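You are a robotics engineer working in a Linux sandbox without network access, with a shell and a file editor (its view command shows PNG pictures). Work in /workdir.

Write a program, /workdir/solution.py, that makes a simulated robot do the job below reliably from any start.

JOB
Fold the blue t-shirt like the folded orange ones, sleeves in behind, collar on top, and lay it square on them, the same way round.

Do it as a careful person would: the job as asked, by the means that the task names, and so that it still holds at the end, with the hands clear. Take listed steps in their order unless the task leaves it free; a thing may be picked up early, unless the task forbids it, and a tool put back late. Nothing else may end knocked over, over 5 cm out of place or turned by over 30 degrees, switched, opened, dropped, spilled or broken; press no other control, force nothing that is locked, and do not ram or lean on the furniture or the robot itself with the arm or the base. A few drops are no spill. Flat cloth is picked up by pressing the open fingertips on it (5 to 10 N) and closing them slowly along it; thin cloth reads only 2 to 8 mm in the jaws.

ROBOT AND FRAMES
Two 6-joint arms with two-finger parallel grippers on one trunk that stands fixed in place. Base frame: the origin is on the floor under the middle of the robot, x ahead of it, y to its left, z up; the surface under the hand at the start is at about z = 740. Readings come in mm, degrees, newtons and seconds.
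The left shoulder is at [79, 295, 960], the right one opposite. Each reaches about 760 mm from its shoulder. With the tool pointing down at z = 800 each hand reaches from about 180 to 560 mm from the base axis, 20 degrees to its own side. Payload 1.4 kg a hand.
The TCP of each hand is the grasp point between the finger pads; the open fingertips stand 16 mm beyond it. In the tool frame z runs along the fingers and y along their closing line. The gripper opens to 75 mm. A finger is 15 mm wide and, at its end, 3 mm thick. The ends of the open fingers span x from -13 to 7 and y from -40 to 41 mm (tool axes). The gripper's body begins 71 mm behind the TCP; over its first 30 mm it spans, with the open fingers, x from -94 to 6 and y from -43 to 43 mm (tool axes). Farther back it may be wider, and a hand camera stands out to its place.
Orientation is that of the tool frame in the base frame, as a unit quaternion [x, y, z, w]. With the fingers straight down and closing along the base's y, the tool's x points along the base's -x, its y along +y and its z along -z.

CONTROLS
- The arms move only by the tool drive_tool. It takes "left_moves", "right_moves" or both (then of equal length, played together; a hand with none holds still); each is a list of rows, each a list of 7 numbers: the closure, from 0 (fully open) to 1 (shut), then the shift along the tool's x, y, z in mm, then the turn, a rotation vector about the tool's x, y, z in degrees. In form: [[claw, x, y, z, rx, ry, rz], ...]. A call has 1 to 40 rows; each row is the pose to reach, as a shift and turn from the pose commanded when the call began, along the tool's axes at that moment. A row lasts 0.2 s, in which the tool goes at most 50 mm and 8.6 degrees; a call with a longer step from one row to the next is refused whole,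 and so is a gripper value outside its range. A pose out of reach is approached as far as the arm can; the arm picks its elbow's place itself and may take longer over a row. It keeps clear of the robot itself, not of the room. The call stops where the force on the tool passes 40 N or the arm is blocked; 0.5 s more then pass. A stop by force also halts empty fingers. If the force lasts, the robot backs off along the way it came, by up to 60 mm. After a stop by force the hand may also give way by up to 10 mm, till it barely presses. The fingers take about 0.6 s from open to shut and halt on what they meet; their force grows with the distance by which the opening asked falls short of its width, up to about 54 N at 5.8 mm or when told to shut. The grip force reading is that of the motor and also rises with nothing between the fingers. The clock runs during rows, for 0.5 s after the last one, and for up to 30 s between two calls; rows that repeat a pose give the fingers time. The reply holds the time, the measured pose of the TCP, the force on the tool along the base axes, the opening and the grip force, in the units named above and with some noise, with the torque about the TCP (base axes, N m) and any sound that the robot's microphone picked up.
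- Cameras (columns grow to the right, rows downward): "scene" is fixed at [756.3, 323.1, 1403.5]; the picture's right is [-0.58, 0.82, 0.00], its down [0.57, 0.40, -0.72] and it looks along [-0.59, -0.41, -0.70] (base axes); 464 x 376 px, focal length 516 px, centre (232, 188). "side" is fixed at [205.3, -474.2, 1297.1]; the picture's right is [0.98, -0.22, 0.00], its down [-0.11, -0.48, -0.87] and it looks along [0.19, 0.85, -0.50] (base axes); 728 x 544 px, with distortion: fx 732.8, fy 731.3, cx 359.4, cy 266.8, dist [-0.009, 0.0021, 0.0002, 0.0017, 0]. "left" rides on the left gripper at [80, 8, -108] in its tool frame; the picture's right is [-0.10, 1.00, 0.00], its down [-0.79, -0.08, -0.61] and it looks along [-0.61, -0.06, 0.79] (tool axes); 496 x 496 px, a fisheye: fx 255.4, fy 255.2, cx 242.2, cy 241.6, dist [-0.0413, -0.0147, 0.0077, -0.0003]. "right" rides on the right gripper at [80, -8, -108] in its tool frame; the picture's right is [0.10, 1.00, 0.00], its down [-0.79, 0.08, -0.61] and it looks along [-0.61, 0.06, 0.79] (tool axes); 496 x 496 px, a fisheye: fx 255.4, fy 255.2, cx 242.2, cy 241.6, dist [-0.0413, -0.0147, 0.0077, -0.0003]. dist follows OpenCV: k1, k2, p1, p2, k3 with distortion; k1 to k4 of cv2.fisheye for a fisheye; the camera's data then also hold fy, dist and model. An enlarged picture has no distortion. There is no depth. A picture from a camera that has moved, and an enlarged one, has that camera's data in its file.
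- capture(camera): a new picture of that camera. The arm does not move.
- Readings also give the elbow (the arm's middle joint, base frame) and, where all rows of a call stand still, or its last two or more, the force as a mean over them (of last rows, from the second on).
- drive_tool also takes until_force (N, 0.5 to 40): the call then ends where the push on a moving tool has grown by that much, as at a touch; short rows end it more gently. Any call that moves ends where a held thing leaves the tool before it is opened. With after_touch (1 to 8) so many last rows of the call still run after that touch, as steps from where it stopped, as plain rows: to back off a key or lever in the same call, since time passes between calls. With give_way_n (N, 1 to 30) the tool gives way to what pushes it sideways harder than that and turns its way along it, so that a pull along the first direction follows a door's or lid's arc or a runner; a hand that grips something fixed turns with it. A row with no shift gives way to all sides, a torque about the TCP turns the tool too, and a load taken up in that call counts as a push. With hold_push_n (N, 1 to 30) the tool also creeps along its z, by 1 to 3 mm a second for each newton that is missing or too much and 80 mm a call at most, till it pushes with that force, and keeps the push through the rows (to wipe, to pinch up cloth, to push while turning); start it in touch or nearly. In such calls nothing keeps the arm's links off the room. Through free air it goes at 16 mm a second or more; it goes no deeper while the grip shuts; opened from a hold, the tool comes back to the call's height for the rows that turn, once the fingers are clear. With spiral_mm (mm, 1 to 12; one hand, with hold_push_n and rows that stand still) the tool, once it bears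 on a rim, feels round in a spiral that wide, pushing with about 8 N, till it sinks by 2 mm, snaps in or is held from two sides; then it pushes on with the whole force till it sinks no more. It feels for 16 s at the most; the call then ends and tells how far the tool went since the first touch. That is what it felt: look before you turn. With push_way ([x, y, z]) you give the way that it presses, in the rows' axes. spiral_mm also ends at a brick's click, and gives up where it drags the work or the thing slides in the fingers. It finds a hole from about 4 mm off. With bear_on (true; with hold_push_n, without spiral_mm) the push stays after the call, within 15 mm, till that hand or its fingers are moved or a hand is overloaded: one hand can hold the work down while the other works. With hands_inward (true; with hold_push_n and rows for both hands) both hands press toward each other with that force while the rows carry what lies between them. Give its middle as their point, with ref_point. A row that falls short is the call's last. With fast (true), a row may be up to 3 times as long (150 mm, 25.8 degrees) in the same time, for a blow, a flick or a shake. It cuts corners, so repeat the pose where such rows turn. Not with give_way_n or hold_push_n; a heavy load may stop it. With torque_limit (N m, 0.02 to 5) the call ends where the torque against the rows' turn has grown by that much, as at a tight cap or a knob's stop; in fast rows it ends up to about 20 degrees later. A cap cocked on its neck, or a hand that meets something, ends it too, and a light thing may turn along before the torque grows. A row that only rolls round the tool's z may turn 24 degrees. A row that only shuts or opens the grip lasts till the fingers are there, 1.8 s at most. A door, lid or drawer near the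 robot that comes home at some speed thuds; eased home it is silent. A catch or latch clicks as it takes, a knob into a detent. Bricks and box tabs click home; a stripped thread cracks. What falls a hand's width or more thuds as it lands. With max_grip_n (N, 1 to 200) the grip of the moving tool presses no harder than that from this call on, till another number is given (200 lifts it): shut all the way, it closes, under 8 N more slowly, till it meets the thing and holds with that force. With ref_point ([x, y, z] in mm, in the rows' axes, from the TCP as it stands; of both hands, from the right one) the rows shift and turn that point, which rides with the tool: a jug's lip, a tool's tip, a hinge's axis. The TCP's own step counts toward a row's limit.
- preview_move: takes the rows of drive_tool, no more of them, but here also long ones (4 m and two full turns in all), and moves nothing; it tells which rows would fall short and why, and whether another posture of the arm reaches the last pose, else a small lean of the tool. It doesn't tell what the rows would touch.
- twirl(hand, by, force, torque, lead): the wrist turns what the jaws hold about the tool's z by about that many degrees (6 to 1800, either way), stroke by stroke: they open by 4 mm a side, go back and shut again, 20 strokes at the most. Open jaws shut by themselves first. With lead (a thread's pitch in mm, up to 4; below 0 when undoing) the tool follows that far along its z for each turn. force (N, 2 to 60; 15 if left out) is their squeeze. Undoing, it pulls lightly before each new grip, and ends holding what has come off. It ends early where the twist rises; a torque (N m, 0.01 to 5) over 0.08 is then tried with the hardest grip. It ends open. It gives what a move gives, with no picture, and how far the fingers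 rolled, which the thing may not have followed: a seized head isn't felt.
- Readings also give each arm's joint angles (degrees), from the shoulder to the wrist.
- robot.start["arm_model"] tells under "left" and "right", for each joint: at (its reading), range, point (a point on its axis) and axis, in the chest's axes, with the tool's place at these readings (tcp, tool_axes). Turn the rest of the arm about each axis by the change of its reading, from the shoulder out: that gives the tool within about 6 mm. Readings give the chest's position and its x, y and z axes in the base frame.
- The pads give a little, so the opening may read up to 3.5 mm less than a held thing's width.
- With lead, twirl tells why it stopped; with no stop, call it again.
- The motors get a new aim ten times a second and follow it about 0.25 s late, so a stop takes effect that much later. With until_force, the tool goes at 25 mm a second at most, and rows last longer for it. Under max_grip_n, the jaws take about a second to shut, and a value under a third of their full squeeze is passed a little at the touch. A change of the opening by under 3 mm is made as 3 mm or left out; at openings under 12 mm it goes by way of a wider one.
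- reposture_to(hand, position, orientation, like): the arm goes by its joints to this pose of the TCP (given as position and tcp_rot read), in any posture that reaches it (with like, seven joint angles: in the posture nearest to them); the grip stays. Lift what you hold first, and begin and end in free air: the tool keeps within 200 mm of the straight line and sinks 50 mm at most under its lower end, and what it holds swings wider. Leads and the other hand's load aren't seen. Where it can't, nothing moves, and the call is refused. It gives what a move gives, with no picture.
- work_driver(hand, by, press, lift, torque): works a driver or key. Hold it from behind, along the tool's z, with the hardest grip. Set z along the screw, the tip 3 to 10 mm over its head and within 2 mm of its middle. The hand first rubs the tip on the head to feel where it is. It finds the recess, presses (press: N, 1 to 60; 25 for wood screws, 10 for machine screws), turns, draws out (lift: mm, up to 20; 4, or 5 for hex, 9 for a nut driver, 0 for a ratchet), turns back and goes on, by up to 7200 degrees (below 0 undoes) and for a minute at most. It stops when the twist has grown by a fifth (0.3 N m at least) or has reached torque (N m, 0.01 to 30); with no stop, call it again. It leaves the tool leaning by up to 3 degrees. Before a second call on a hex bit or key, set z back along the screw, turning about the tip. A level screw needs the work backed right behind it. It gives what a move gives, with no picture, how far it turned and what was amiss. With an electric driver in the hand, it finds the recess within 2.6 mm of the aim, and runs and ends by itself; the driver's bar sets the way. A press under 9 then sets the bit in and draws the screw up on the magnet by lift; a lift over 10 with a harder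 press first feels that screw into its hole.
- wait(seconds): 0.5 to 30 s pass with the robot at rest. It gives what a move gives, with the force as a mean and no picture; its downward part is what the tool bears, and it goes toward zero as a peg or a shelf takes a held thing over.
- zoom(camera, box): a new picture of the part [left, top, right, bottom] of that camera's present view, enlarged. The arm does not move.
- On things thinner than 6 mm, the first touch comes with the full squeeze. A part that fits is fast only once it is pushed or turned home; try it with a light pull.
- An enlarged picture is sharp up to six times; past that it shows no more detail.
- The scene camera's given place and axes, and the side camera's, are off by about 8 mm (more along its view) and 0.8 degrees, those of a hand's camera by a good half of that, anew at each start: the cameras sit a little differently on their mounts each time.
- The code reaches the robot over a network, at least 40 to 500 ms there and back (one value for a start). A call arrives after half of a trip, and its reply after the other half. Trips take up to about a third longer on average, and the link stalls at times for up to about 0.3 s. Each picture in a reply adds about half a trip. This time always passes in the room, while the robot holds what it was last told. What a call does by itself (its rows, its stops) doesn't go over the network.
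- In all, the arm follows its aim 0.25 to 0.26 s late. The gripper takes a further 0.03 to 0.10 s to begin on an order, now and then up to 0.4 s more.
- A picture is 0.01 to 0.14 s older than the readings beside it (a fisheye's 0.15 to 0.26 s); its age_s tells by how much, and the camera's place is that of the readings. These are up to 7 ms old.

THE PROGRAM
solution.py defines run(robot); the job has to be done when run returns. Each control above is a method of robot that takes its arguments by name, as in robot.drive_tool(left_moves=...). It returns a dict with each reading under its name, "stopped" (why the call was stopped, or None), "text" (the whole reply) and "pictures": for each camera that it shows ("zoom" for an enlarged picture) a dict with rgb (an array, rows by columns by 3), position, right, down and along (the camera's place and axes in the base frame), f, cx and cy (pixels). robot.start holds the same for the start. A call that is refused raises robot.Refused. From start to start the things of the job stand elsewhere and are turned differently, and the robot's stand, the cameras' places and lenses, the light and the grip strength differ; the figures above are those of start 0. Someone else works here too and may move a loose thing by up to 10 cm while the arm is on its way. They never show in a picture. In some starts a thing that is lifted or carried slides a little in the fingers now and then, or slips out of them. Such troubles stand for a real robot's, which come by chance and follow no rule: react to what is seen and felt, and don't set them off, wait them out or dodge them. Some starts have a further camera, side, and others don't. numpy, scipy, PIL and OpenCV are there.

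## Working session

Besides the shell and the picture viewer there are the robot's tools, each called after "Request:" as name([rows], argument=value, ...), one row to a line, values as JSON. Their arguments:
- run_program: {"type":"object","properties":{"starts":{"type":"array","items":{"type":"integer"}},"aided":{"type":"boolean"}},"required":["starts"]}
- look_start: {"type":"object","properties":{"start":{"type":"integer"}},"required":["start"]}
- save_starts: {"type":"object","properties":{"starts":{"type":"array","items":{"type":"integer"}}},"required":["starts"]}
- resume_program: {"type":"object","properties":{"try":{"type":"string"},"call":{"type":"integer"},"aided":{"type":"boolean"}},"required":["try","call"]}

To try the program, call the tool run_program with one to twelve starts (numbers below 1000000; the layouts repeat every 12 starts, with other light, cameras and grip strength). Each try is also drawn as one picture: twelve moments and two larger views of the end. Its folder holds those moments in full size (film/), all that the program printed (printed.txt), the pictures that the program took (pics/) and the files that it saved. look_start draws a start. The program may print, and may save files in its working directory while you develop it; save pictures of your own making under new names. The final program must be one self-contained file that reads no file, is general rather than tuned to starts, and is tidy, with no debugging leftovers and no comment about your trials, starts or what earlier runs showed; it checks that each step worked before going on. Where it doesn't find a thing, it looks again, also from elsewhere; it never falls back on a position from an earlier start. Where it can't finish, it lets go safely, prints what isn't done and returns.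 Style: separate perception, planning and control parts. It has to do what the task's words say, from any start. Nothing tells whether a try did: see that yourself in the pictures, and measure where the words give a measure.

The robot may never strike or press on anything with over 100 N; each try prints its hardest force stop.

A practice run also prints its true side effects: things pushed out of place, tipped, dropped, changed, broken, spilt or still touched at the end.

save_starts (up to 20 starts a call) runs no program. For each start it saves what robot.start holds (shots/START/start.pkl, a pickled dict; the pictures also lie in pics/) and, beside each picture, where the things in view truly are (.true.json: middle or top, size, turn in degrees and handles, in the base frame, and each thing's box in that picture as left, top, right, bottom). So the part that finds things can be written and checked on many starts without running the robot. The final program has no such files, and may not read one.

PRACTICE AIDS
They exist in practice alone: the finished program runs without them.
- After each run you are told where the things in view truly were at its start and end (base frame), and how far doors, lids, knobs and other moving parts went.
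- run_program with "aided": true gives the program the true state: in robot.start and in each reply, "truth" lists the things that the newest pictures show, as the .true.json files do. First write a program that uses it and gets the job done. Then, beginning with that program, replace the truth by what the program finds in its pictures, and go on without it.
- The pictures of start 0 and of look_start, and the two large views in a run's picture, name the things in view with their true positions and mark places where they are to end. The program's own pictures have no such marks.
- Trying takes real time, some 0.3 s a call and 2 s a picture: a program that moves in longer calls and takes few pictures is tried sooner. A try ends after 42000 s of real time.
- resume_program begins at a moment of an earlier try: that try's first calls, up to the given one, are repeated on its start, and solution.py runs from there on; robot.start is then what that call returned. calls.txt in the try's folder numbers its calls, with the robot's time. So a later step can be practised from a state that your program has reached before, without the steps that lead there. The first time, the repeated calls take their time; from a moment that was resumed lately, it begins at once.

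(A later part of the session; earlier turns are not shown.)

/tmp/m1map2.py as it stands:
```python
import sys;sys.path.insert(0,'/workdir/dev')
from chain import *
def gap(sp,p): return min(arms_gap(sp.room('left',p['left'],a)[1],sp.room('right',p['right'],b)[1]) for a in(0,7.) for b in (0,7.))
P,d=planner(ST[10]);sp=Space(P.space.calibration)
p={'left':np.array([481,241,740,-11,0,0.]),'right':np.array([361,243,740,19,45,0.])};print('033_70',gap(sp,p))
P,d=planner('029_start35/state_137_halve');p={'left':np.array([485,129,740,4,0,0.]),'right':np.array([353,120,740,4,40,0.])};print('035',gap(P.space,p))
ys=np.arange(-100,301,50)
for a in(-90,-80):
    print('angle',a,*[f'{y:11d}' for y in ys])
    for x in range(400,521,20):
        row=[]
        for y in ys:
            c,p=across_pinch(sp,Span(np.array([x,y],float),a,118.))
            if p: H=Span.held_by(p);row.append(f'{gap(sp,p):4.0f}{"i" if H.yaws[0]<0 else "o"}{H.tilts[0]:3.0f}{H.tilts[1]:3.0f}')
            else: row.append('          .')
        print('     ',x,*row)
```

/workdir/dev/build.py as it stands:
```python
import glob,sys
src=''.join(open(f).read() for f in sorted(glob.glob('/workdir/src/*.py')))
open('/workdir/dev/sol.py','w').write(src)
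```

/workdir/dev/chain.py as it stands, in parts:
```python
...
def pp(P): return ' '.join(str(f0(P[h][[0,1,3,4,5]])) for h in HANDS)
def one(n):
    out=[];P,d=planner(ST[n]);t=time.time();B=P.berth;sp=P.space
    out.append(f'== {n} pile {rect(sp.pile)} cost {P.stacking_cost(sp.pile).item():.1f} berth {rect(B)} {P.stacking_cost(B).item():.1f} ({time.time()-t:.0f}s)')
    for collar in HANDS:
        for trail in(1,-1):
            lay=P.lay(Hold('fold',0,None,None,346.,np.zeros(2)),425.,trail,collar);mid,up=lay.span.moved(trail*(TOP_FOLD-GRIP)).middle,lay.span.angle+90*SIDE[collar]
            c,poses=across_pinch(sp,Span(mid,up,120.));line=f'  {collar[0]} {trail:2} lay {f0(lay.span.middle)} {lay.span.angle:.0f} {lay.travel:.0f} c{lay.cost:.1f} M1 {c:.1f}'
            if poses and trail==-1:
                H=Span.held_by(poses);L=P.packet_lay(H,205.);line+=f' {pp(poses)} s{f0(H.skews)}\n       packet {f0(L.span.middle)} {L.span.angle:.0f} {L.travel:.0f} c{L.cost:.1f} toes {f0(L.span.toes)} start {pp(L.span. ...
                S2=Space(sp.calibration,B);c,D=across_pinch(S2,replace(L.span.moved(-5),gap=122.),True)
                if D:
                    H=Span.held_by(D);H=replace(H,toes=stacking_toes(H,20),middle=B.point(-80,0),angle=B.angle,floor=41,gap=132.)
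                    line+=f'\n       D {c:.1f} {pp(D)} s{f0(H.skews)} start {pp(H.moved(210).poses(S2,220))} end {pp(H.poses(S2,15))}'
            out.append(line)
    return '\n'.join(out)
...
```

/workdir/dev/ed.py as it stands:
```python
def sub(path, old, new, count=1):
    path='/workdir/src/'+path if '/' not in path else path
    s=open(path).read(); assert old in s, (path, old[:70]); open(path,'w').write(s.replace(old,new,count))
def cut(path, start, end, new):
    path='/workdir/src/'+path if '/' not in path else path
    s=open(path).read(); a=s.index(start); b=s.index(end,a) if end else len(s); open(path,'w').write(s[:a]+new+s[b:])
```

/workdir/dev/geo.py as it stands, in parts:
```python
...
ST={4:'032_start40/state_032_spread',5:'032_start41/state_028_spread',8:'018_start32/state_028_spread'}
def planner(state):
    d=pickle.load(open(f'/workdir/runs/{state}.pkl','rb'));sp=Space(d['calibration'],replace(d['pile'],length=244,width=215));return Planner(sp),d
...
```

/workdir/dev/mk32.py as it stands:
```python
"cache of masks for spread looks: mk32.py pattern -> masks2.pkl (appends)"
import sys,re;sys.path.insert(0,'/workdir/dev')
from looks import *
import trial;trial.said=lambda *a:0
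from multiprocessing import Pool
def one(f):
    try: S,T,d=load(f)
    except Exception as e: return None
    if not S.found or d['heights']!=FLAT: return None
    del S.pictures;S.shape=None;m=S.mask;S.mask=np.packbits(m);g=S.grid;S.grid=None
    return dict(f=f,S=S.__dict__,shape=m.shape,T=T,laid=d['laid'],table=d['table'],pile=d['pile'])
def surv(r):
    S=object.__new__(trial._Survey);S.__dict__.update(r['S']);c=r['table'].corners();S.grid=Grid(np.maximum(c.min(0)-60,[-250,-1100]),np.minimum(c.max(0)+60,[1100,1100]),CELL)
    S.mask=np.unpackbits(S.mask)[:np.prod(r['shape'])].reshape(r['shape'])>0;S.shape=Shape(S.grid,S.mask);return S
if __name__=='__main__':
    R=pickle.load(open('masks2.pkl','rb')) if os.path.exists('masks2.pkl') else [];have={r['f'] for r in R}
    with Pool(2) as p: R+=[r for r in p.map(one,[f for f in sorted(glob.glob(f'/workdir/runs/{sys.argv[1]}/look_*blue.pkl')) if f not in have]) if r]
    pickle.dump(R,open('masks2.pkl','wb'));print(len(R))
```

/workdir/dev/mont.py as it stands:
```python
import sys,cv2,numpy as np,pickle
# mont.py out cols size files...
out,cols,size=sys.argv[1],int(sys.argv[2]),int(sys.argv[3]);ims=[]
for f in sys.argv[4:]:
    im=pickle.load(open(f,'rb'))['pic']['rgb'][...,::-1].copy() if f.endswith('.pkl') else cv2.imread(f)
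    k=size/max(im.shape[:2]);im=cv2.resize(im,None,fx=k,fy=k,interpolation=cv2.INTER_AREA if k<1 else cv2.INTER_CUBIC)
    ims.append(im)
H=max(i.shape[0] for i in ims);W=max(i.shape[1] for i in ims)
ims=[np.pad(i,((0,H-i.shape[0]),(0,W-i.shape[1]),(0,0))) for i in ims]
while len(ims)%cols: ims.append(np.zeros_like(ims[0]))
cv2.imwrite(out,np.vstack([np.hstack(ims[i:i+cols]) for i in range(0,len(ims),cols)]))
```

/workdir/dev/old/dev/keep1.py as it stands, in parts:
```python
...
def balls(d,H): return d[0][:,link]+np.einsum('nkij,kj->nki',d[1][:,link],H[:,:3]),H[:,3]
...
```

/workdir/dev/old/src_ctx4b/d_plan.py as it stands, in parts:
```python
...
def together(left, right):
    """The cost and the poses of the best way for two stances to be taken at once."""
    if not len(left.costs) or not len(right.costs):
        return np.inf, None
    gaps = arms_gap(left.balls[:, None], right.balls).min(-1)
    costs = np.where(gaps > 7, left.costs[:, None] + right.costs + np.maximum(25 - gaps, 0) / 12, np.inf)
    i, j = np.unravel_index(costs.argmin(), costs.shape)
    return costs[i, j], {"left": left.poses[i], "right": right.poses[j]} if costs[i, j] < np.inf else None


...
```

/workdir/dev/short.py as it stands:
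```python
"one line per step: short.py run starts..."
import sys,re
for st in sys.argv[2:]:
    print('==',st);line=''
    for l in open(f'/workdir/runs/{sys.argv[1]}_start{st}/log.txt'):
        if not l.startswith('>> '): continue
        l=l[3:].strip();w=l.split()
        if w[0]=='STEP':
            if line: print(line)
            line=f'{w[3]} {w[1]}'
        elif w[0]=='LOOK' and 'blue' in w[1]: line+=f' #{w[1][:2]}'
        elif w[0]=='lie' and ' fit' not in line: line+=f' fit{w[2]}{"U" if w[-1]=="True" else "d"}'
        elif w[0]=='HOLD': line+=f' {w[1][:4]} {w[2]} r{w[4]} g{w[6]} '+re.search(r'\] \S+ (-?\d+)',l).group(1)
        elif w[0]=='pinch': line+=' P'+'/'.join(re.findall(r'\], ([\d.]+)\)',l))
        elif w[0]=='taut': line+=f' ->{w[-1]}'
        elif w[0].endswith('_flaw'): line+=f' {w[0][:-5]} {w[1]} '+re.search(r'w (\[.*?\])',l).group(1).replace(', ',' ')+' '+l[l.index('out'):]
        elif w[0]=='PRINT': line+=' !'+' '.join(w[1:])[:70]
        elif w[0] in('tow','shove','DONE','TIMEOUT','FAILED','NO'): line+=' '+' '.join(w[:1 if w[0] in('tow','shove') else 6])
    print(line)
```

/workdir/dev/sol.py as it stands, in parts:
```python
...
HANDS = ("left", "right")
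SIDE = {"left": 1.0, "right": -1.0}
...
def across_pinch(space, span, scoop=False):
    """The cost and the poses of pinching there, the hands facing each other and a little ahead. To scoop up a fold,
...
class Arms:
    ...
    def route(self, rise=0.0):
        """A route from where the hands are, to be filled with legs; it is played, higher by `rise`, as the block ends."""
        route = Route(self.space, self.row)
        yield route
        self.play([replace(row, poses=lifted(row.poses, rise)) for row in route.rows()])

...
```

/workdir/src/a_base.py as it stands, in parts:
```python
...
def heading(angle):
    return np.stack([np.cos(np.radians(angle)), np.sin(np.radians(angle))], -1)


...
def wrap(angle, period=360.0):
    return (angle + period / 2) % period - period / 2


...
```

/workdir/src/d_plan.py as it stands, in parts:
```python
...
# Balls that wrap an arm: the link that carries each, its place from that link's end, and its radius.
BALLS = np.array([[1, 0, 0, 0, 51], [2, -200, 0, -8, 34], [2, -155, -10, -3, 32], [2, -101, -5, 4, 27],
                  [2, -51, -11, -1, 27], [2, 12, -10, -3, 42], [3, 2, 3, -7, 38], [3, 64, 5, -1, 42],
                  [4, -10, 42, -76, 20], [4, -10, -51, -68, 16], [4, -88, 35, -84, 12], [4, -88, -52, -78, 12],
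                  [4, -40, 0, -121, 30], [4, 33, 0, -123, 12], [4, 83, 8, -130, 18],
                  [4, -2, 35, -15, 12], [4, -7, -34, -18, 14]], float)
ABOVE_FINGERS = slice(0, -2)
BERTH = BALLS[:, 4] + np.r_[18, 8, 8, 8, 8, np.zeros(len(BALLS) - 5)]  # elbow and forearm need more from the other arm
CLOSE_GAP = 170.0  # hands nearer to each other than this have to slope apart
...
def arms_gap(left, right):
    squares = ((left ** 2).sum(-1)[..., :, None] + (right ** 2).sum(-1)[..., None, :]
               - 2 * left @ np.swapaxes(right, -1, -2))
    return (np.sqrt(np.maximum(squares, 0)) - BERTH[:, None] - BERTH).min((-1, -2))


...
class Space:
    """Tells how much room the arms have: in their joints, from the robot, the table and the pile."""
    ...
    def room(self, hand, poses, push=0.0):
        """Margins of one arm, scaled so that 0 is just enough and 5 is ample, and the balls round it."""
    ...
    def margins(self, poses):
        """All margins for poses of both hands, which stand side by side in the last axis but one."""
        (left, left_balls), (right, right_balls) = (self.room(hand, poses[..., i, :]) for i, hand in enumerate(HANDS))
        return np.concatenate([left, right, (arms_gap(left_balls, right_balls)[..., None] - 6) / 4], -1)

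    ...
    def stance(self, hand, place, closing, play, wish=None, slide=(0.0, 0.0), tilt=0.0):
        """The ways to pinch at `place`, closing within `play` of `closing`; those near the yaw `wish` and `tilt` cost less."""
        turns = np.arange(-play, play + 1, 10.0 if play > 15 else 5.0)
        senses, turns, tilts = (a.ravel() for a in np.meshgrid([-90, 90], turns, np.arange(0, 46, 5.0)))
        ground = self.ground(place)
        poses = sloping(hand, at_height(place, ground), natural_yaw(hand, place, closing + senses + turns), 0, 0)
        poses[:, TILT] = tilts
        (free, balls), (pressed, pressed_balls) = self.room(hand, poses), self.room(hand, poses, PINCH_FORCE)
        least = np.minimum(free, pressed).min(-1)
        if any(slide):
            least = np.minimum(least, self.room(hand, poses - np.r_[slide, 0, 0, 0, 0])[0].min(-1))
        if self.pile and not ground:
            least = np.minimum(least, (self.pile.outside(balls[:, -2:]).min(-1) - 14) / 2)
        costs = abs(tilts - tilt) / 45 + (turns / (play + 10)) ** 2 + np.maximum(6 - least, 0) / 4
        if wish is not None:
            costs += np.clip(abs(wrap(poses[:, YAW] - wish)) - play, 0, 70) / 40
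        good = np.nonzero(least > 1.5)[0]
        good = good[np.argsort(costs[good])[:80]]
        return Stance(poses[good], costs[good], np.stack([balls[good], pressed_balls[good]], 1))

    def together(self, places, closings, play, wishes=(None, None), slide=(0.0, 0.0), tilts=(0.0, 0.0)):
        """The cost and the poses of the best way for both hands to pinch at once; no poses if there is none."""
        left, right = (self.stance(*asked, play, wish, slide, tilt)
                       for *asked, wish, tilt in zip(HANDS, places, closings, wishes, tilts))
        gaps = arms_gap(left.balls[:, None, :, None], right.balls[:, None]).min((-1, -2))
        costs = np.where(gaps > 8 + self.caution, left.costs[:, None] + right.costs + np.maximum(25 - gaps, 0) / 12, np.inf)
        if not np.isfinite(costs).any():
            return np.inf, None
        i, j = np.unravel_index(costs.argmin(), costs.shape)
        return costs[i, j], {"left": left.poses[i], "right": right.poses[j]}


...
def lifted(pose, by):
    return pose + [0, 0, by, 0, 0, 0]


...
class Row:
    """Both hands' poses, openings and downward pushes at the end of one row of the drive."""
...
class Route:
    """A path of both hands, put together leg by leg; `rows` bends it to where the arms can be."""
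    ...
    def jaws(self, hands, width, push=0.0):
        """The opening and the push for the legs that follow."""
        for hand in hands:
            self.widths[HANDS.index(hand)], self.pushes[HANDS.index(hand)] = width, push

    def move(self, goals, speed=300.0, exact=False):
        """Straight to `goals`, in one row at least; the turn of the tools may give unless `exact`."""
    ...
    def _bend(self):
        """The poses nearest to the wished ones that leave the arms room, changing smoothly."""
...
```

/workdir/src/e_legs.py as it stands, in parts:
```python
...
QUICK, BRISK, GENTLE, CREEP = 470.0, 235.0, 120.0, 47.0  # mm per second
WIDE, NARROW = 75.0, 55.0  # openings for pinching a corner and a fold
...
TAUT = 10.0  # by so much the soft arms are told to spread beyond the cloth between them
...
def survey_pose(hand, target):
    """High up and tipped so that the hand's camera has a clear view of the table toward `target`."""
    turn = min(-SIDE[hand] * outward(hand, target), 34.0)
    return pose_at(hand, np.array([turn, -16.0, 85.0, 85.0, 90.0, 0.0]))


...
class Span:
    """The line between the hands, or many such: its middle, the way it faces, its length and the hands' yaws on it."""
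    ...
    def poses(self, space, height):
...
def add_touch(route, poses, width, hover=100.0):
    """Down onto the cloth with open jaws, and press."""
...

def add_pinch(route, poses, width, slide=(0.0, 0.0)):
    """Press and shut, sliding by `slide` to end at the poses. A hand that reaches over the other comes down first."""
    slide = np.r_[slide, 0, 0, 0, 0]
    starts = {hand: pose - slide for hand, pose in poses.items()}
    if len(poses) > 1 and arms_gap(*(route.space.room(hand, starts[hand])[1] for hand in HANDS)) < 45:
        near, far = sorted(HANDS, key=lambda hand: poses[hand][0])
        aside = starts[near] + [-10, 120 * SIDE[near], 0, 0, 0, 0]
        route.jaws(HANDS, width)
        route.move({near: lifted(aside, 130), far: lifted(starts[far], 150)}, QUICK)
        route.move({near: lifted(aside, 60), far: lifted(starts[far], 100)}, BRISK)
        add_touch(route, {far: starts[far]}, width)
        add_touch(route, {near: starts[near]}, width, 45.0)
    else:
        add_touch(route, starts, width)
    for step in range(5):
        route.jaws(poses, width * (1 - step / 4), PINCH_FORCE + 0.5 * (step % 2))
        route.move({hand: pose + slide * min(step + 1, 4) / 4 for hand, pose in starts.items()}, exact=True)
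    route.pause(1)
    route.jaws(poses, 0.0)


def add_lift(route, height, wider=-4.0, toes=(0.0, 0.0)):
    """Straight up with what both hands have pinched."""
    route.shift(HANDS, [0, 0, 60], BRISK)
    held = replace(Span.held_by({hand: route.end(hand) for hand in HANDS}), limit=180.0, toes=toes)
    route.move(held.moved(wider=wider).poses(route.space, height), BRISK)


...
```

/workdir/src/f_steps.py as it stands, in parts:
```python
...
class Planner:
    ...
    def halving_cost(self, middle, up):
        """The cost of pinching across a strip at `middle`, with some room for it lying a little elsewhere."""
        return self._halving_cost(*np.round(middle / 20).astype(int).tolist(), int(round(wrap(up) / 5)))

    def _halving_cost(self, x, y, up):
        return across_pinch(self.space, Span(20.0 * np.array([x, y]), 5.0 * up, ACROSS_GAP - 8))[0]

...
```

```bash
cd /workdir/dev && cat > /tmp/e3.py <<'E'
from ed import *
sub('d_plan.py','BALLS = np.array([[1, 0, 0, 0, 51], [2, -200, 0, -8, 34], [2, -155, -10, -3, 32], [2, -101, -5, 4, 27],\n                  [2, -51','BALLS = np.array([[1, 0, 0, 0, 51], [1, 0, 0, -100, 48], [2, -200, 0, -8, 34], [2, -155, -10, -3, 32], [2, -101, -5, 4, 27],\n                  [2, -51')
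sub('d_plan.py','np.r_[18, 8, 8, 8, 8, np.zeros(len(BALLS) - 5)]','np.r_[27, 6, 8, 15, 8, 4, 3, np.zeros(len(BALLS) - 7)]')
sub('d_plan.py','gaps = arms_gap(left.balls[:, None, :, None], right.balls[:, None]).min((-1, -2))','gaps = arms_gap(left.balls[:, None], right.balls).min(-1)')
sub('d_plan.py','good = good[np.argsort(costs[good])[:80]]','good = good[np.argsort(costs[good])[:140]]')
cut('e_legs.py','def add_pinch(','    for step in range(5):','''def add_pinch(route, poses, width, slide=(0.0, 0.0)):
    """Press and shut, sliding by `slide` to end at the poses. A hand that the other arm reaches over comes in low."""
    slide = np.r_[slide, 0, 0, 0, 0]
    starts = {hand: pose - slide for hand, pose in poses.items()}
    if len(poses) > 1 and arms_gap(*(route.space.room(hand, starts[hand])[1] for hand in HANDS)) < 45:
        near, far = sorted(HANDS, key=lambda hand: poses[hand][0])
        aside = starts[near] + [-10, 120 * SIDE[near], 0, 0, 0, 0]
        route.jaws(HANDS, width)
        route.move({near: lifted(aside, 130), far: lifted(starts[far], 150)}, QUICK)
        route.move({near: lifted(aside, 60), far: lifted(starts[far], 90)}, BRISK)
        add_touch(route, starts, width, 45.0)
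    else:
        add_touch(route, starts, width)
''')
E
PYTHONPATH=. python3 /tmp/e3.py; python3 build.py; cat > /tmp/pv3.py <<'E'
import sys,re;sys.path.insert(0,'/workdir/dev')
from chain import *
P,d=planner(ST[2]);sp=Space(P.space.calibration);rng=np.random.default_rng(0);start=Row(np.array([survey_pose(h,np.array([430,60.])) for h in HANDS]),np.array([40.,40]),np.zeros(2));L=[];n=0
for _ in range(150):
    side=rng.choice([1,-1]);s=Span(np.array([rng.uniform(400,500),side*rng.uniform(-50,230)]),-side*rng.uniform(65,92),rng.uniform(110,126));c,p=across_pinch(sp,s)
    if not p: n+=1;continue
    r=Route(sp,start);add_pinch(r,p,WIDE);add_lift(r,190,TAUT,(24,24));least,X=r._bend();m=sp.margins(X);m[~np.array(r.slack).any((1,2))]=9;k,j=np.unravel_index(m.argmin(),m.shape);L.append(least)
    if least<1: print(round(least,1),k,len(X),j,f0(X[k]),pp(p))
print(n,np.percentile(L,[0,10,25,50]))
E
OMP_NUM_THREADS=1 python3 /tmp/pv3.py;OMP_NUM_THREADS=1 python3 /tmp/m1map2.py
```

```text
0.9 14 30 16 [[427, -54, 792, -5, 48, -3], [550, -125, 808, -11, 31, 2]] [432, -114, -5, 45, 0] [550, -125, -15, 20, 0]
0.8 16 32 16 [[424, 81, 789, -13, 54, 0], [537, 47, 796, -4, 32, -1]] [426, 51, -12, 45, 0] [537, 47, -2, 30, 0]
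0.8 14 30 16 [[409, 63, 792, 3, 50, -1], [532, -1, 808, -15, 31, -4]] [414, 3, 3, 45, 0] [532, -1, -12, 25, 0]
-0.1 14 30 16 [[370, 89, 792, 2, 45, -1], [498, 12, 808, -17, 30, 1]] [375, 29, 2, 45, 0] [498, 12, -18, 25, 0]
0.9 17 31 16 [[551, 125, 770, 19, 11, -1], [442, 90, 770, 19, 46, 0]] [551, 125, 18, 10, 0] [442, 90, 18, 40, 0]
0.9 17 32 16 [[540, 125, 770, 1, 9, 0], [424, 126, 770, 11, 45, -1]] [540, 125, -1, 10, 0] [424, 126, 9, 40, 0]
-0.7 15 30 16 [[511, 118, 785, 7, 6, -1], [399, 114, 785, -7, 41, 0]] [511, 118, 7, 5, 0] [399, 114, -8, 40, 0]
0.9 14 30 16 [[483, 146, 796, 5, -2, 0], [369, 117, 789, -4, 43, 0]] [483, 146, 5, 0, 0] [371, 147, -5, 40, 0]
0.4 14 30 16 [[365, 60, 792, 4, 43, -2], [493, -2, 808, -9, 30, 1]] [370, 0, 4, 40, 0] [493, -2, -11, 20, 0]
0.1 16 31 16 [[357, -60, 770, -3, 27, -2], [476, -61, 770, -7, -2, 1]] [357, -60, 0, 30, 0] [476, -61, -5, 0, 0]
0.6 14 30 16 [[388, 71, 792, -2, 50, -4], [507, -3, 808, -13, 32, 2]] [393, 11, -2, 45, 0] [507, -3, -17, 20, 0]
0.6 25 29 16 [[346, -144, 832, -11, 42, -5], [471, -152, 832, -4, -3, 11]] [347, -144, -9, 30, 0] [470, -152, -4, 0, 0]
-0.9 15 30 16 [[512, 86, 785, 6, 3, -5], [401, 85, 785, -3, 39, 1]] [512, 86, 6, 5, 0] [401, 85, -4, 40, 0]
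-0.7 14 30 16 [[390, -2, 792, 12, 44, -2], [520, -58, 808, -6, 30, 2]] [395, -62, 12, 45, 0] [520, -58, -8, 20, 0]
0.6 17 32 16 [[526, 218, 770, 25, 0, -1], [417, 187, 770, 6, 42, 1]] [526, 218, 26, 0, 0] [417, 187, 6, 40, 0]
-1.1 26 31 16 [[544, 143, 826, 11, 9, -7], [420, 138, 826, 1, 52, 2]] [543, 143, 7, 10, 0] [421, 138, -3, 40, 0]
-1.0 26 30 16 [[527, 208, 832, -6, 24, -4], [412, 203, 832, 13, 47, 8]] [525, 208, -7, 25, 0] [413, 203, 13, 40, 0]
0.8 13 29 16 [[363, 52, 792, -2, 47, -2], [489, -21, 808, -15, 32, 1]] [368, -8, -1, 40, 0] [489, -21, -16, 20, 0]
0.6 25 32 16 [[558, 149, 800, 21, 12, -1], [437, 127, 800, 2, 39, 3]] [558, 149, 16, 10, 0] [437, 127, 1, 40, 0]
0.3 13 30 16 [[350, 126, 796, 16, 41, -1], [481, 27, 819, -17, 31, -1]] [358, 36, 16, 35, 0] [481, 27, -14, 25, 0]
-0.1 14 30 16 [[381, 58, 792, 2, 46, -2], [510, 0, 808, -7, 33, 1]] [386, -2, 1, 45, 0] [510, 0, -9, 25, 0]
1.0 17 31 16 [[557, 131, 770, 17, 12, 0], [436, 107, 770, 2, 41, 0]] [557, 131, 16, 10, 0] [436, 107, 1, 40, 0]
0.8 14 30 16 [[403, 38, 792, 3, 54, -2], [522, -26, 808, -14, 32, 0]] [408, -22, 3, 45, 0] [522, -26, -12, 20, 0]
0.6 14 31 16 [[429, -21, 792, -1, 50, -4], [551, -83, 808, -8, 30, 2]] [434, -81, -1, 45, 0] [551, -83, -11, 20, 0]
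0.4 24 28 16 [[356, -131, 832, -7, 47, -2], [471, -141, 832, -6, -3, 8]] [358, -131, -5, 35, 0] [470, -140, -5, 0, 0]
0.2 15 30 16 [[485, 61, 785, 5, 5, 0], [374, 63, 785, -6, 37, -1]] [485, 61, 4, 5, 0] [374, 63, -6, 40, 0]
11 [-1.1  0.6  1.5  2.4]
033_70 28.284005374595694
035 20.26212334909667
angle -90        -100         -50           0          50         100         150         200         250         300
      400           .           .    1o  0 40    8o  0 30    9o  0 30   11o  0 30    9o  0 30           .           .
      420  -11o 25 40   10o 20 45    9o 20 45   11o  5 45   16o  0 45   22o  0 45   22o  0 45           .           .
      440           .    5o 25 45   10o 20 45    1o 25 45   13o  5 45   11o  0 45   21o  0 45           .           .
      460           .  -10o 25 45   10o 20 45    5o 20 45    0o  5 45    6o  5 45   16o  5 45           .           .
      480           .           .   -1o 25 45    5o 20 45    6o 20 45    9o 10 45    9o 10 45           .           .
      500           .           .    1o 25 45    9o 20 45    7o 20 45           .    8o 10 45           .           .
      520           .           .           .    2o 25 45    7o 20 45           .           .           .           .
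angle -80        -100         -50           0          50         100         150         200         250         300
      400  -10o 25 40   -1i  5 30    7i  0 30    8o  0 30    9o  0 30   11o  0 30    8o  0 30   14o  0 40           .
      420  -12o 25 45    9o 20 45    9o 20 45   21o  0 45   21o  0 45   20o  0 45   20o  0 45   21o  0 45           .
      440           .    5o 25 45    9o 20 45    4o 20 45   20o  0 45   21o  0 45   21o  0 45   21o  0 45           .
      460           .  -13o 25 40    9o 20 45    4o 20 45   17o  5 45   14o  5 45    8o  0 45   18o  5 45           .
      480           .   -7o 30 45    3o 25 45    5o 20 45    5o 20 45    6o  5 45   10o  5 45           .           .
      500           .           .    1o 30 45    5o 20 45    6o 20 45    8o 20 45   10o 10 45           .           .
      520           .           .   -7o 30 45    8o 25 45    6o 20 45    8o 20 45    9o 20 45           .           .
```

```bash
cd /workdir/dev && cat > /tmp/e4.py <<'E'
from ed import *
sub('f_steps.py','''        return self._halving_cost(*np.round(middle / 20).astype(int).tolist(), int(round(wrap(up) / 5)))
''','''        return max(self._halving_cost(*np.round((middle + off * heading(up + 90)) / 20).astype(int).tolist(), round(wrap(up) / 5))
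                   for off in (-12, 12))
''')
E
PYTHONPATH=. python3 /tmp/e4.py; python3 build.py; sed -i 's/if poses and trail==-1:/if poses and trail==-1 and os.environ.get("FULL"):/; s/^            out.append(line)/            out.append(line+(" "+pp(poses) if poses and not os.environ.get("FULL") else ""))/' chain.py; OMP_NUM_THREADS=1 timeout 570 python3 chain.py 0 1 2 3 6 7 9 10 11
```

```text
== 0 pile c[535, -315] a-1.7 L244 W215 cost 7.8 berth c[482, -175] a18.8 L244 W215 0.0 (26s)
  l  1 lay [360, 100] -10 371 c2.9 M1 2.1 [369, 98, -15, 45, 0] [488, 78, -10, 30, 0]
  l -1 lay [520, 60] -10 -346 c2.9 M1 2.1 [392, 82, -15, 45, 0] [511, 62, -10, 30, 0]
  r  1 lay [360, 180] 0 371 c1.5 M1 1.2 [490, 180, 0, 0, 0] [370, 180, 0, 45, 0]
  r -1 lay [500, 220] 0 -371 c1.9 M1 1.6 [490, 220, -5, 0, 0] [370, 220, 10, 45, 0]
== 1 pile c[428, -378] a9.3 L244 W215 cost 6.8 berth c[418, -213] a9.3 L244 W215 0.0 (23s)
  l  1 lay [360, 40] -10 371 c2.0 M1 2.0 [369, 38, -5, 45, 0] [488, 18, -15, 20, 0]
  l -1 lay [500, 20] -25 -371 c2.6 M1 2.0 [383, 75, -25, 45, 0] [491, 24, 155, 0, 0]
  r  1 lay [360, 160] 0 371 c1.5 M1 1.2 [490, 160, 0, 0, 0] [370, 160, 0, 45, 0]
  r -1 lay [500, 220] 0 -371 c1.8 M1 1.7 [490, 220, -5, 0, 0] [370, 220, 10, 45, 0]
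== 2 pile c[493, -407] a-16.0 L244 W215 cost 9.1 berth c[467, -172] a16.7 L244 W215 0.0 (27s)
  l  1 lay [360, 20] -10 371 c2.0 M1 1.8 [369, 18, -10, 45, 0] [488, -2, -20, 25, 0]
  l -1 lay [560, 20] -10 -371 c2.4 M1 2.2 [432, 42, -5, 45, 0] [551, 22, -10, 30, 0]
  r  1 lay [360, 100] 5 371 c1.5 M1 1.3 [489, 111, 10, 0, 0] [369, 101, 0, 40, 0]
  r -1 lay [540, 200] 0 -371 c2.8 M1 2.2 [530, 200, 0, 5, 0] [410, 200, 10, 40, 0]
== 3 pile c[421, -333] a-4.1 L244 W215 cost 6.7 berth c[423, -183] a2.7 L244 W215 0.0 (27s)
  l  1 lay [340, 40] -5 371 c2.4 M1 2.0 [349, 39, 5, 30, 0] [469, 29, 155, 5, 0]
  l -1 lay [520, 20] -5 -321 c4.5 M1 2.4 [391, 31, 0, 45, 0] [511, 21, -20, 25, 0]
  r  1 lay [360, 140] 5 371 c1.7 M1 1.3 [489, 151, 5, 0, 0] [369, 141, 5, 45, 0]
  r -1 lay [540, 160] -5 -371 c2.1 M1 1.9 [531, 161, -5, 15, 0] [411, 171, 0, 40, 0]
== 6 pile c[520, -462] a-14.8 L244 W215 cost 10.1 berth c[464, -170] a12.5 L244 W215 0.0 (27s)
  l  1 lay [360, -40] -10 371 c2.1 M1 1.8 [369, -42, 0, 45, 0] [488, -62, -15, 0, 0]
  l -1 lay [520, 20] 0 -321 c4.0 M1 2.3 [390, 20, 10, 40, 0] [510, 20, -20, 25, 0]
  r  1 lay [360, 140] 5 371 c1.7 M1 1.2 [489, 151, 5, 0, 0] [369, 141, 5, 45, 0]
  r -1 lay [560, 180] 0 -371 c2.2 M1 2.1 [550, 180, 0, 10, 0] [430, 180, 5, 45, 0]
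== 7 pile c[415, -413] a-11.7 L244 W215 cost 8.1 berth c[423, -204] a7.4 L244 W215 0.0 (25s)
  l  1 lay [340, -20] -10 371 c2.0 M1 1.5 [349, -22, -15, 30, 0] [468, -42, -10, 0, 0]
  l -1 lay [520, 0] -15 -371 c2.5 M1 1.9 [395, 34, -10, 40, 0] [511, 2, -30, 25, 0]
  r  1 lay [360, 120] 5 371 c1.8 M1 1.5 [489, 131, 10, 0, 0] [369, 121, -5, 45, 0]
  r -1 lay [500, 180] -5 -371 c2.1 M1 1.8 [491, 181, -5, 0, 0] [371, 191, 0, 45, 0]
== 9 pile c[485, -360] a-26.5 L244 W215 cost 8.7 berth c[455, -128] a17.2 L244 W215 0.0 (26s)
  l  1 lay [340, 60] -10 371 c3.6 M1 2.5 [349, 58, 0, 30, 0] [468, 38, 150, 0, 0]
  l -1 lay [500, 40] -10 -321 c6.1 M1 inf
  r  1 lay [360, 120] 5 371 c1.6 M1 1.2 [489, 131, 5, 0, 0] [369, 121, 0, 40, 0]
  r -1 lay [540, 140] -5 -371 c2.1 M1 1.7 [531, 141, -5, 10, 0] [411, 151, -5, 45, 0]
== 10 pile c[447, -331] a24.7 L244 W215 cost 0.8 berth c[447, -331] a24.7 L244 W215 0.8 (8s)
  l  1 lay [360, 80] 5 371 c2.5 M1 2.3 [369, 81, 5, 45, 0] [489, 91, 0, 30, 0]
  l -1 lay [500, 80] -10 -321 c4.5 M1 2.0 [372, 102, -5, 45, 0] [491, 82, -10, 30, 0]
  r  1 lay [360, 160] 0 371 c1.7 M1 1.3 [490, 160, 5, 0, 0] [370, 160, -5, 45, 0]
  r -1 lay [500, 200] 0 -346 c2.2 M1 1.3 [490, 200, 0, 0, 0] [370, 200, 5, 45, 0]
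== 11 pile c[555, -275] a-19.8 L244 W215 cost 8.3 berth c[510, -103] a13.0 L244 W215 0.0 (23s)
  l  1 lay [340, 100] 5 371 c5.0 M1 3.4 [349, 101, 25, 45, 0] [469, 111, -5, 30, 0]
  l -1 lay [480, 40] -30 -371 c4.9 M1 1.7 [368, 105, -30, 45, 0] [472, 45, -35, 30, 0]
  r  1 lay [340, 160] 5 371 c1.7 M1 1.6 [469, 171, 5, 0, 0] [349, 161, 0, 40, 0]
  r -1 lay [480, 180] -5 -371 c2.1 M1 1.8 [471, 181, -10, 0, 0] [351, 191, 0, 40, 0]
```

```bash
cd /workdir; python3 dev/short.py 033 66 63 51 | cut -c1-170; cd dev; cat gal2.py; python3 gal2.py 180 11 '033_start(63|51|66)/'
```

```text
== 66
28 spread #02 fit297d outl 7.1 r0 g173 350 P5.0/7.2 ->398
50 spread #03 fit181U outl 5.4 r0 g188 350 P6.6/5.5 ->168
64 spread #04 fit287d outl 6.0 r0 g188 350 P4.2/4.7 ->364
84 spread #05 fit603U fold 2.2 r0 g379 -346 P3.1/4.3 ->443
100 tuck #06 fit636U !flaws [0.3 2.7 0.3 0.5 0.8 0.1 0.1] 38 102
106 spread fit636U fold 0.2 r0 g412 371 P5.0/7.9
112 tuck #07 fit594U !flaws [ 0.4 2.6 0.2 0.6 0.6 0.1 -0.2] 39 100
118 spread fit594U fold 0.2 r0 g413 -321 P3.9/4.1
124 tuck #08 fit593U !flaws [ 1.1 2.3 0. 0.6 1.2 0.2 -0.4] 47 98
130 spread fit593U fold 0.3 r0 g413 371 P4.3/5.0
136 tuck #09 fit560U !flaws [ 0.9 2.2 1.1 0.4 0.6 0.1 -0.2] 48 80
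142 spread fit560U fold 0.4 r0 g411 -346 P3.9/3.6
148 tuck #10 fit564U !flaws [ 0.8 1.7 0.6 0.7 0.9 0.1 -0.5] 60 107
154 spread fit564U fold 0.9 r0 g402 371 P6.0/5.2 ->443
164 tuck #11 fit730U !flaws [0.4 1.3 0.4 0.3 0.5 0.1 0. ] 70 103
170 spread fit730U fold 0.1 r0 g412 -321 P6.0/4.2
176 tuck #12 fit633U !flaws [ 0.8 2.3 0.2 0.5 0.9 0.2 -0.1] 46 100
182 spread fit633U fold 0.2 r0 g411 371 P5.8/6.8
188 tuck #13 fit753U !flaws [0.7 1.6 0.2 0.3 0.5 0.1 0.5] 63 93
194 spread fit753U fold 0.1 r0 g412 -321 P3.5/3.3
200 tuck #14 fit642U !flaws [ 0.7 1.9 0.1 0.5 0.6 0.2 -0.1] 56 99
206 spread fit642U fold 0.3 r0 g413 371 P4.4/7.2
212 tuck #15 fit801U !flaws [0.6 1.2 0.1 0.3 0.4 0. 0.2] 73 95
218 spread fit801U fold 0.1 r0 g410 -346 P3.5/3.9
224 tuck #16 fit693U !flaws [ 0.8 1.3 0.7 0.4 0.5 0.1 -0.1] 72 109
230 spread fit693U fold 0.1 r0 g412 371 P4.6/5.6
236 tuck #17 fit821U !flaws [0.7 0.8 0.1 0.3 0.4 0. 0.2] 83 98 P3.3/4.8
246 halve #18 strip 0.37 [205 192 182 180 192] out 9 fill 0.91 print [60, -8] P7.7/6.0
258 stack #19 packet 2.52 [210 234 266 282 237] out 21 fill 0.83 print [-52, -15] TIMEOUT
== 63
28 spread #02 fit299d outl 7.1 r0 g175 350 P3.3/7.5 ->405
50 spread #03 fit240U outl 5.7 r0 g281 350 P5.7/7.5 ->459
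70 spread #04 fit439d outl 4.2 r0 g410 350 P4.5/8.4 ->483
86 spread #05 fit262d outl 4.5 r1 g172 350 P5.4/7.5 NO ROOM point 17/22 L3 -19.7 !spread: the arms have no room for this move
96 spread #06 fit350d outl 6.2 r1 g287 350 P3.6/5.1 ->284
110 spread #07 fit476d outl 4.5 r1 g333 350 P2.4/6.9 ->343
124 spread #08 fit445d outl 4.8 r0 g400 350 P4.5/6.6 ->468
140 spread #09 fit626d outl 3.9 r0 g279 350 P3.9/5.1 ->379
158 spread #10 fit333U outl 5.9 r0 g321 350 P7.8/8.7 ->363
176 spread #11 fit341U outl 6.1 r0 g209 350 P6.9/4.8 ->225
190 spread #12 fit353d outl 5.9 r0 g432 350 P9.0/3.6 ->404
206 spread #13 fit511d outl 4.4 r0 g204 350 P3.9/4.2 ->324
224 spread #14 fit375U outl 3.0 r0 g332 350 P3.9/7.2 ->372 TIMEOUT
== 51
28 spread #02 fit296d outl 7.1 r0 g172 350 P3.6/7.3 ->396
50 spread #03 fit187U outl 5.5 r0 g273 350 P3.6/4.2 ->319
66 spread #04 fit613d outl 5.2 r0 g272 350 P6.3/5.9 ->280
80 spread #05 fit385d outl 4.0 r0 g299 350 P5.5/4.0 ->371
96 spread #06 fit403U outl 5.5 r1 g417 350 P6.7/3.8 ->539
114 spread #07 fit144d outl 3.8 r0 g392 350 P5.2/4.0 ->459
130 spread #08 fit434d outl 3.9 r0 g451 350 P5.5/42.6 !spread: a pinch came up empty
140 spread #09 fit360d outl 4.1 r0 g455 350 P6.3/39.5 !spread: a pinch came up empty
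150 spread #10 fit359d outl 4.0 r0 g454 350 P6.1/3.1 ->563
168 spread #11 fit123d outl 4.4 r0 g407 350 P4.4/4.2 ->463
184 spread #12 fit465d outl 3.1 r0 g260 350 P4.8/6.1 ->324
200 spread #13 fit494d seam 2.3 r0 g367 407 P4.6/4.4 ->405
216 spread #14 fit80U outl 4.7 r0 g308 350 P3.6/4.2 ->361
232 spread #15 fit358d seam 3.3 r0 g375 418 P3.1/4.4 ->441
248 spread #16 fit267U outl 5.2 r0 g337 350 P3.6/6.9 ->340 TIMEOUT
"gallery of cached masks (masks2.pkl) with fit and chosen holds: gal2.py size cols pattern..."
import sys,re;sys.path.insert(0,'/workdir/dev')
from mk32 import *
def draw(r):
    S=surv(r);L=Lie(S,r['laid']);k=size/760;im=np.full((size,size,3),255,np.uint8)
    Q=lambda P:np.round(size/2-k*(np.asarray(P)-S.centre)[...,::-1]).astype(np.int32)
    cv2.fillPoly(im,[Q(S.outline)],(240,200,160));cv2.polylines(im,[Q(L.spread.on_table(SHIRT))],True,(0,0,255) if L.known else (190,190,190),1)
    if S.print_centre is not None: cv2.circle(im,tuple(Q(S.print_centre).tolist()),int(k*np.sqrt(S.print_area/3.14))+1,(0,220,255),-1)
    if r['T'] is not None:
        for p,n in zip(r['T'],'HhsSN'): cv2.putText(im,n,tuple((Q(p)+[-4,4]).tolist()),0,.4,(0,0,0),1)
    H=sorted(possible_holds(L,r['laid']),key=lambda h:h.cost)
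    if H: cv2.line(im,*map(tuple,Q(H[0].spots).tolist()),(0,150,0),2)
    t=re.search(r'(\d+)_start(\d+)/look_(\d+)',r['f']).groups();l=r['laid']
    cv2.putText(im,f'{t[1]}.{t[2]} {L.spread.score:.0f} '+(f'{H[0].kind[:3]} {H[0].cost:.1f}' if H else ''),(2,12),0,.42,(0,0,0),1)
    if l: cv2.putText(im,f'g{norm(l.ends[0]-l.ends[1]):.0f} {l.thicknesses[0]:.1f} {l.thicknesses[1]:.1f} a{S.area/1000:.0f}',(2,size-5),0,.4,(0,0,0),1)
    im[-1]=0;im[:,-1]=0;return im
if __name__=='__main__':
    size,cols=map(int,sys.argv[1:3]);R=[r for r in pickle.load(open('/workdir/dev/masks2.pkl','rb')) if any(re.search(p,r['f']) for p in sys.argv[3:])]
    with Pool(2) as p: I=p.map(draw,R)
    while len(I)%cols: I.append(0*I[0])
    cv2.imwrite('/tmp/m.png',np.vstack([np.hstack(I[i:i+cols]) for i in range(0,len(I),cols)]));print(len(R))
44
```

View /tmp/m.png

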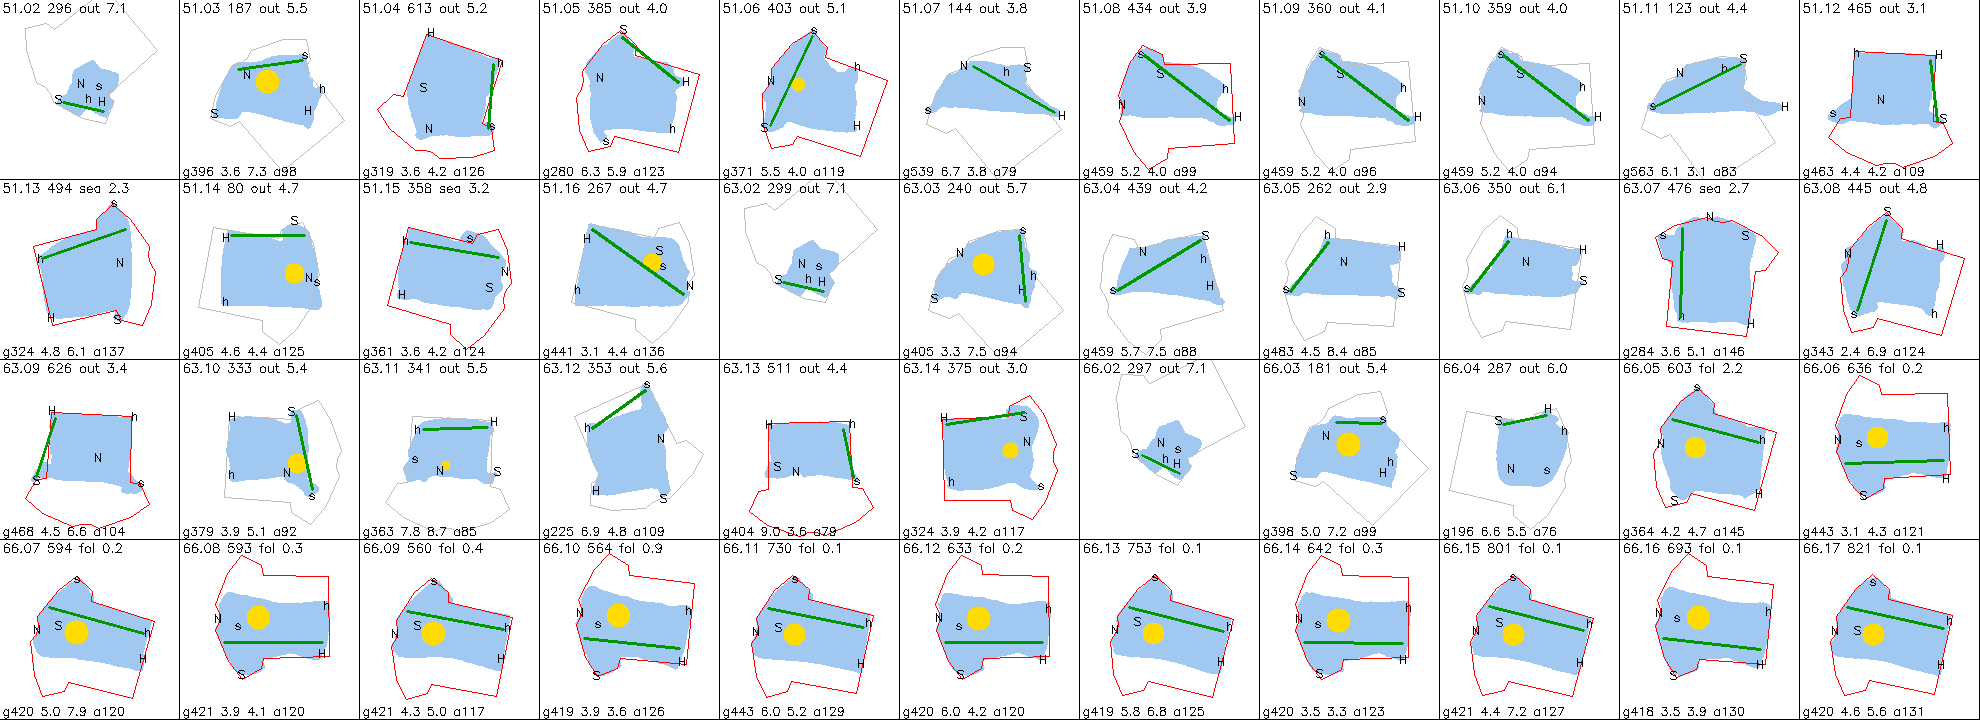

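```bash
cd /workdir/runs && python3 ../dev/mont.py /tmp/m.png 5 390 033_start66/top_{05,06,07,08,12}_*.png 033_start51/top_{04,05,13,14,15}_*.png 033_start63/top_{07,08,09,10,14}_*.png
```

```text
(no output)
```

View /tmp/m.png

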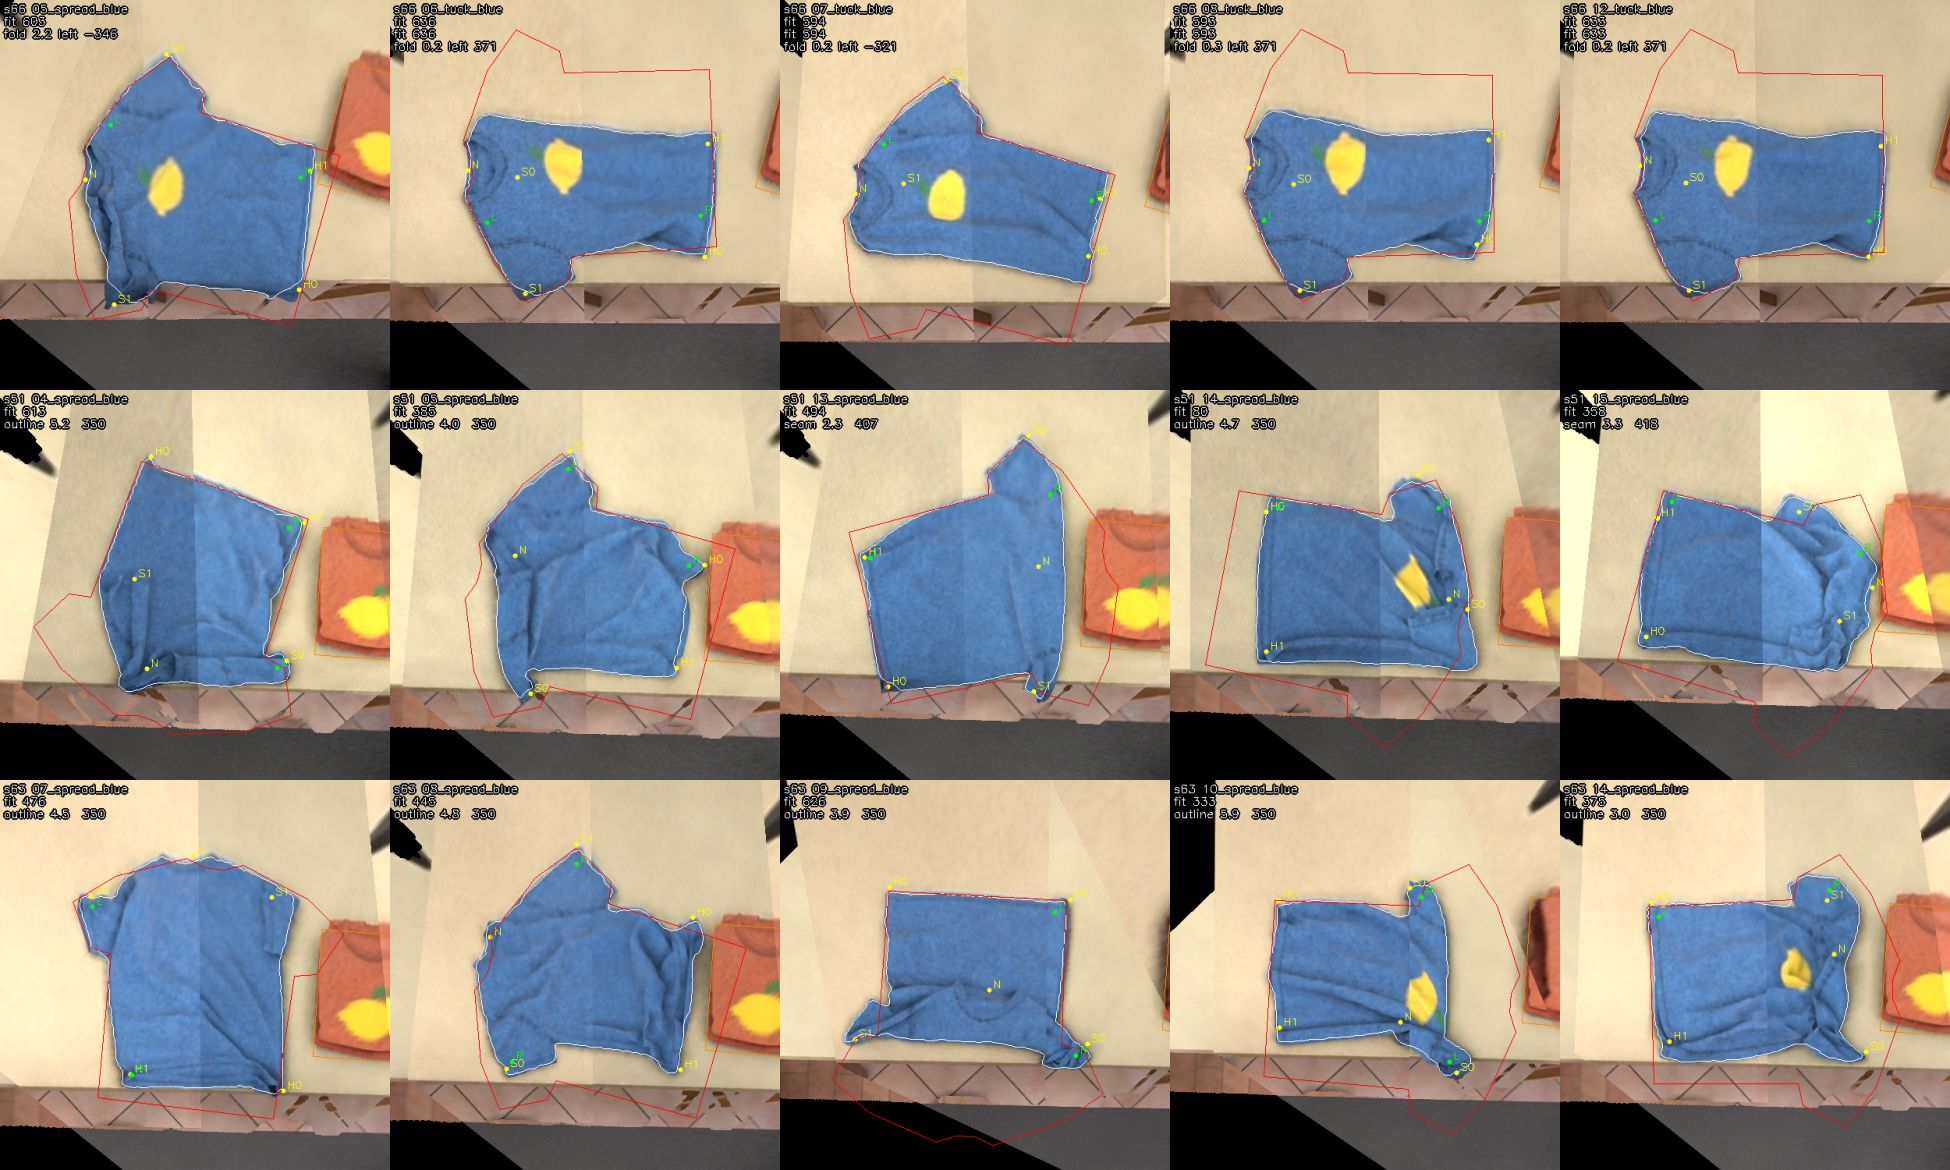

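```bash
cd /workdir/dev; python3 gal2.py 165 12 '033_start60/look_(0|1[0-2])' '033_start49/look_(0|1[0-1])' '033_start62/look_0[3-9]' '033_start(61|67|69|70|71)/look_0[3-7]_(spr|tuc)' '032_start(36|37|42|43|46|48|57|59)/look_(0[3-9]|1[01])_spr'
```

```text
109
```

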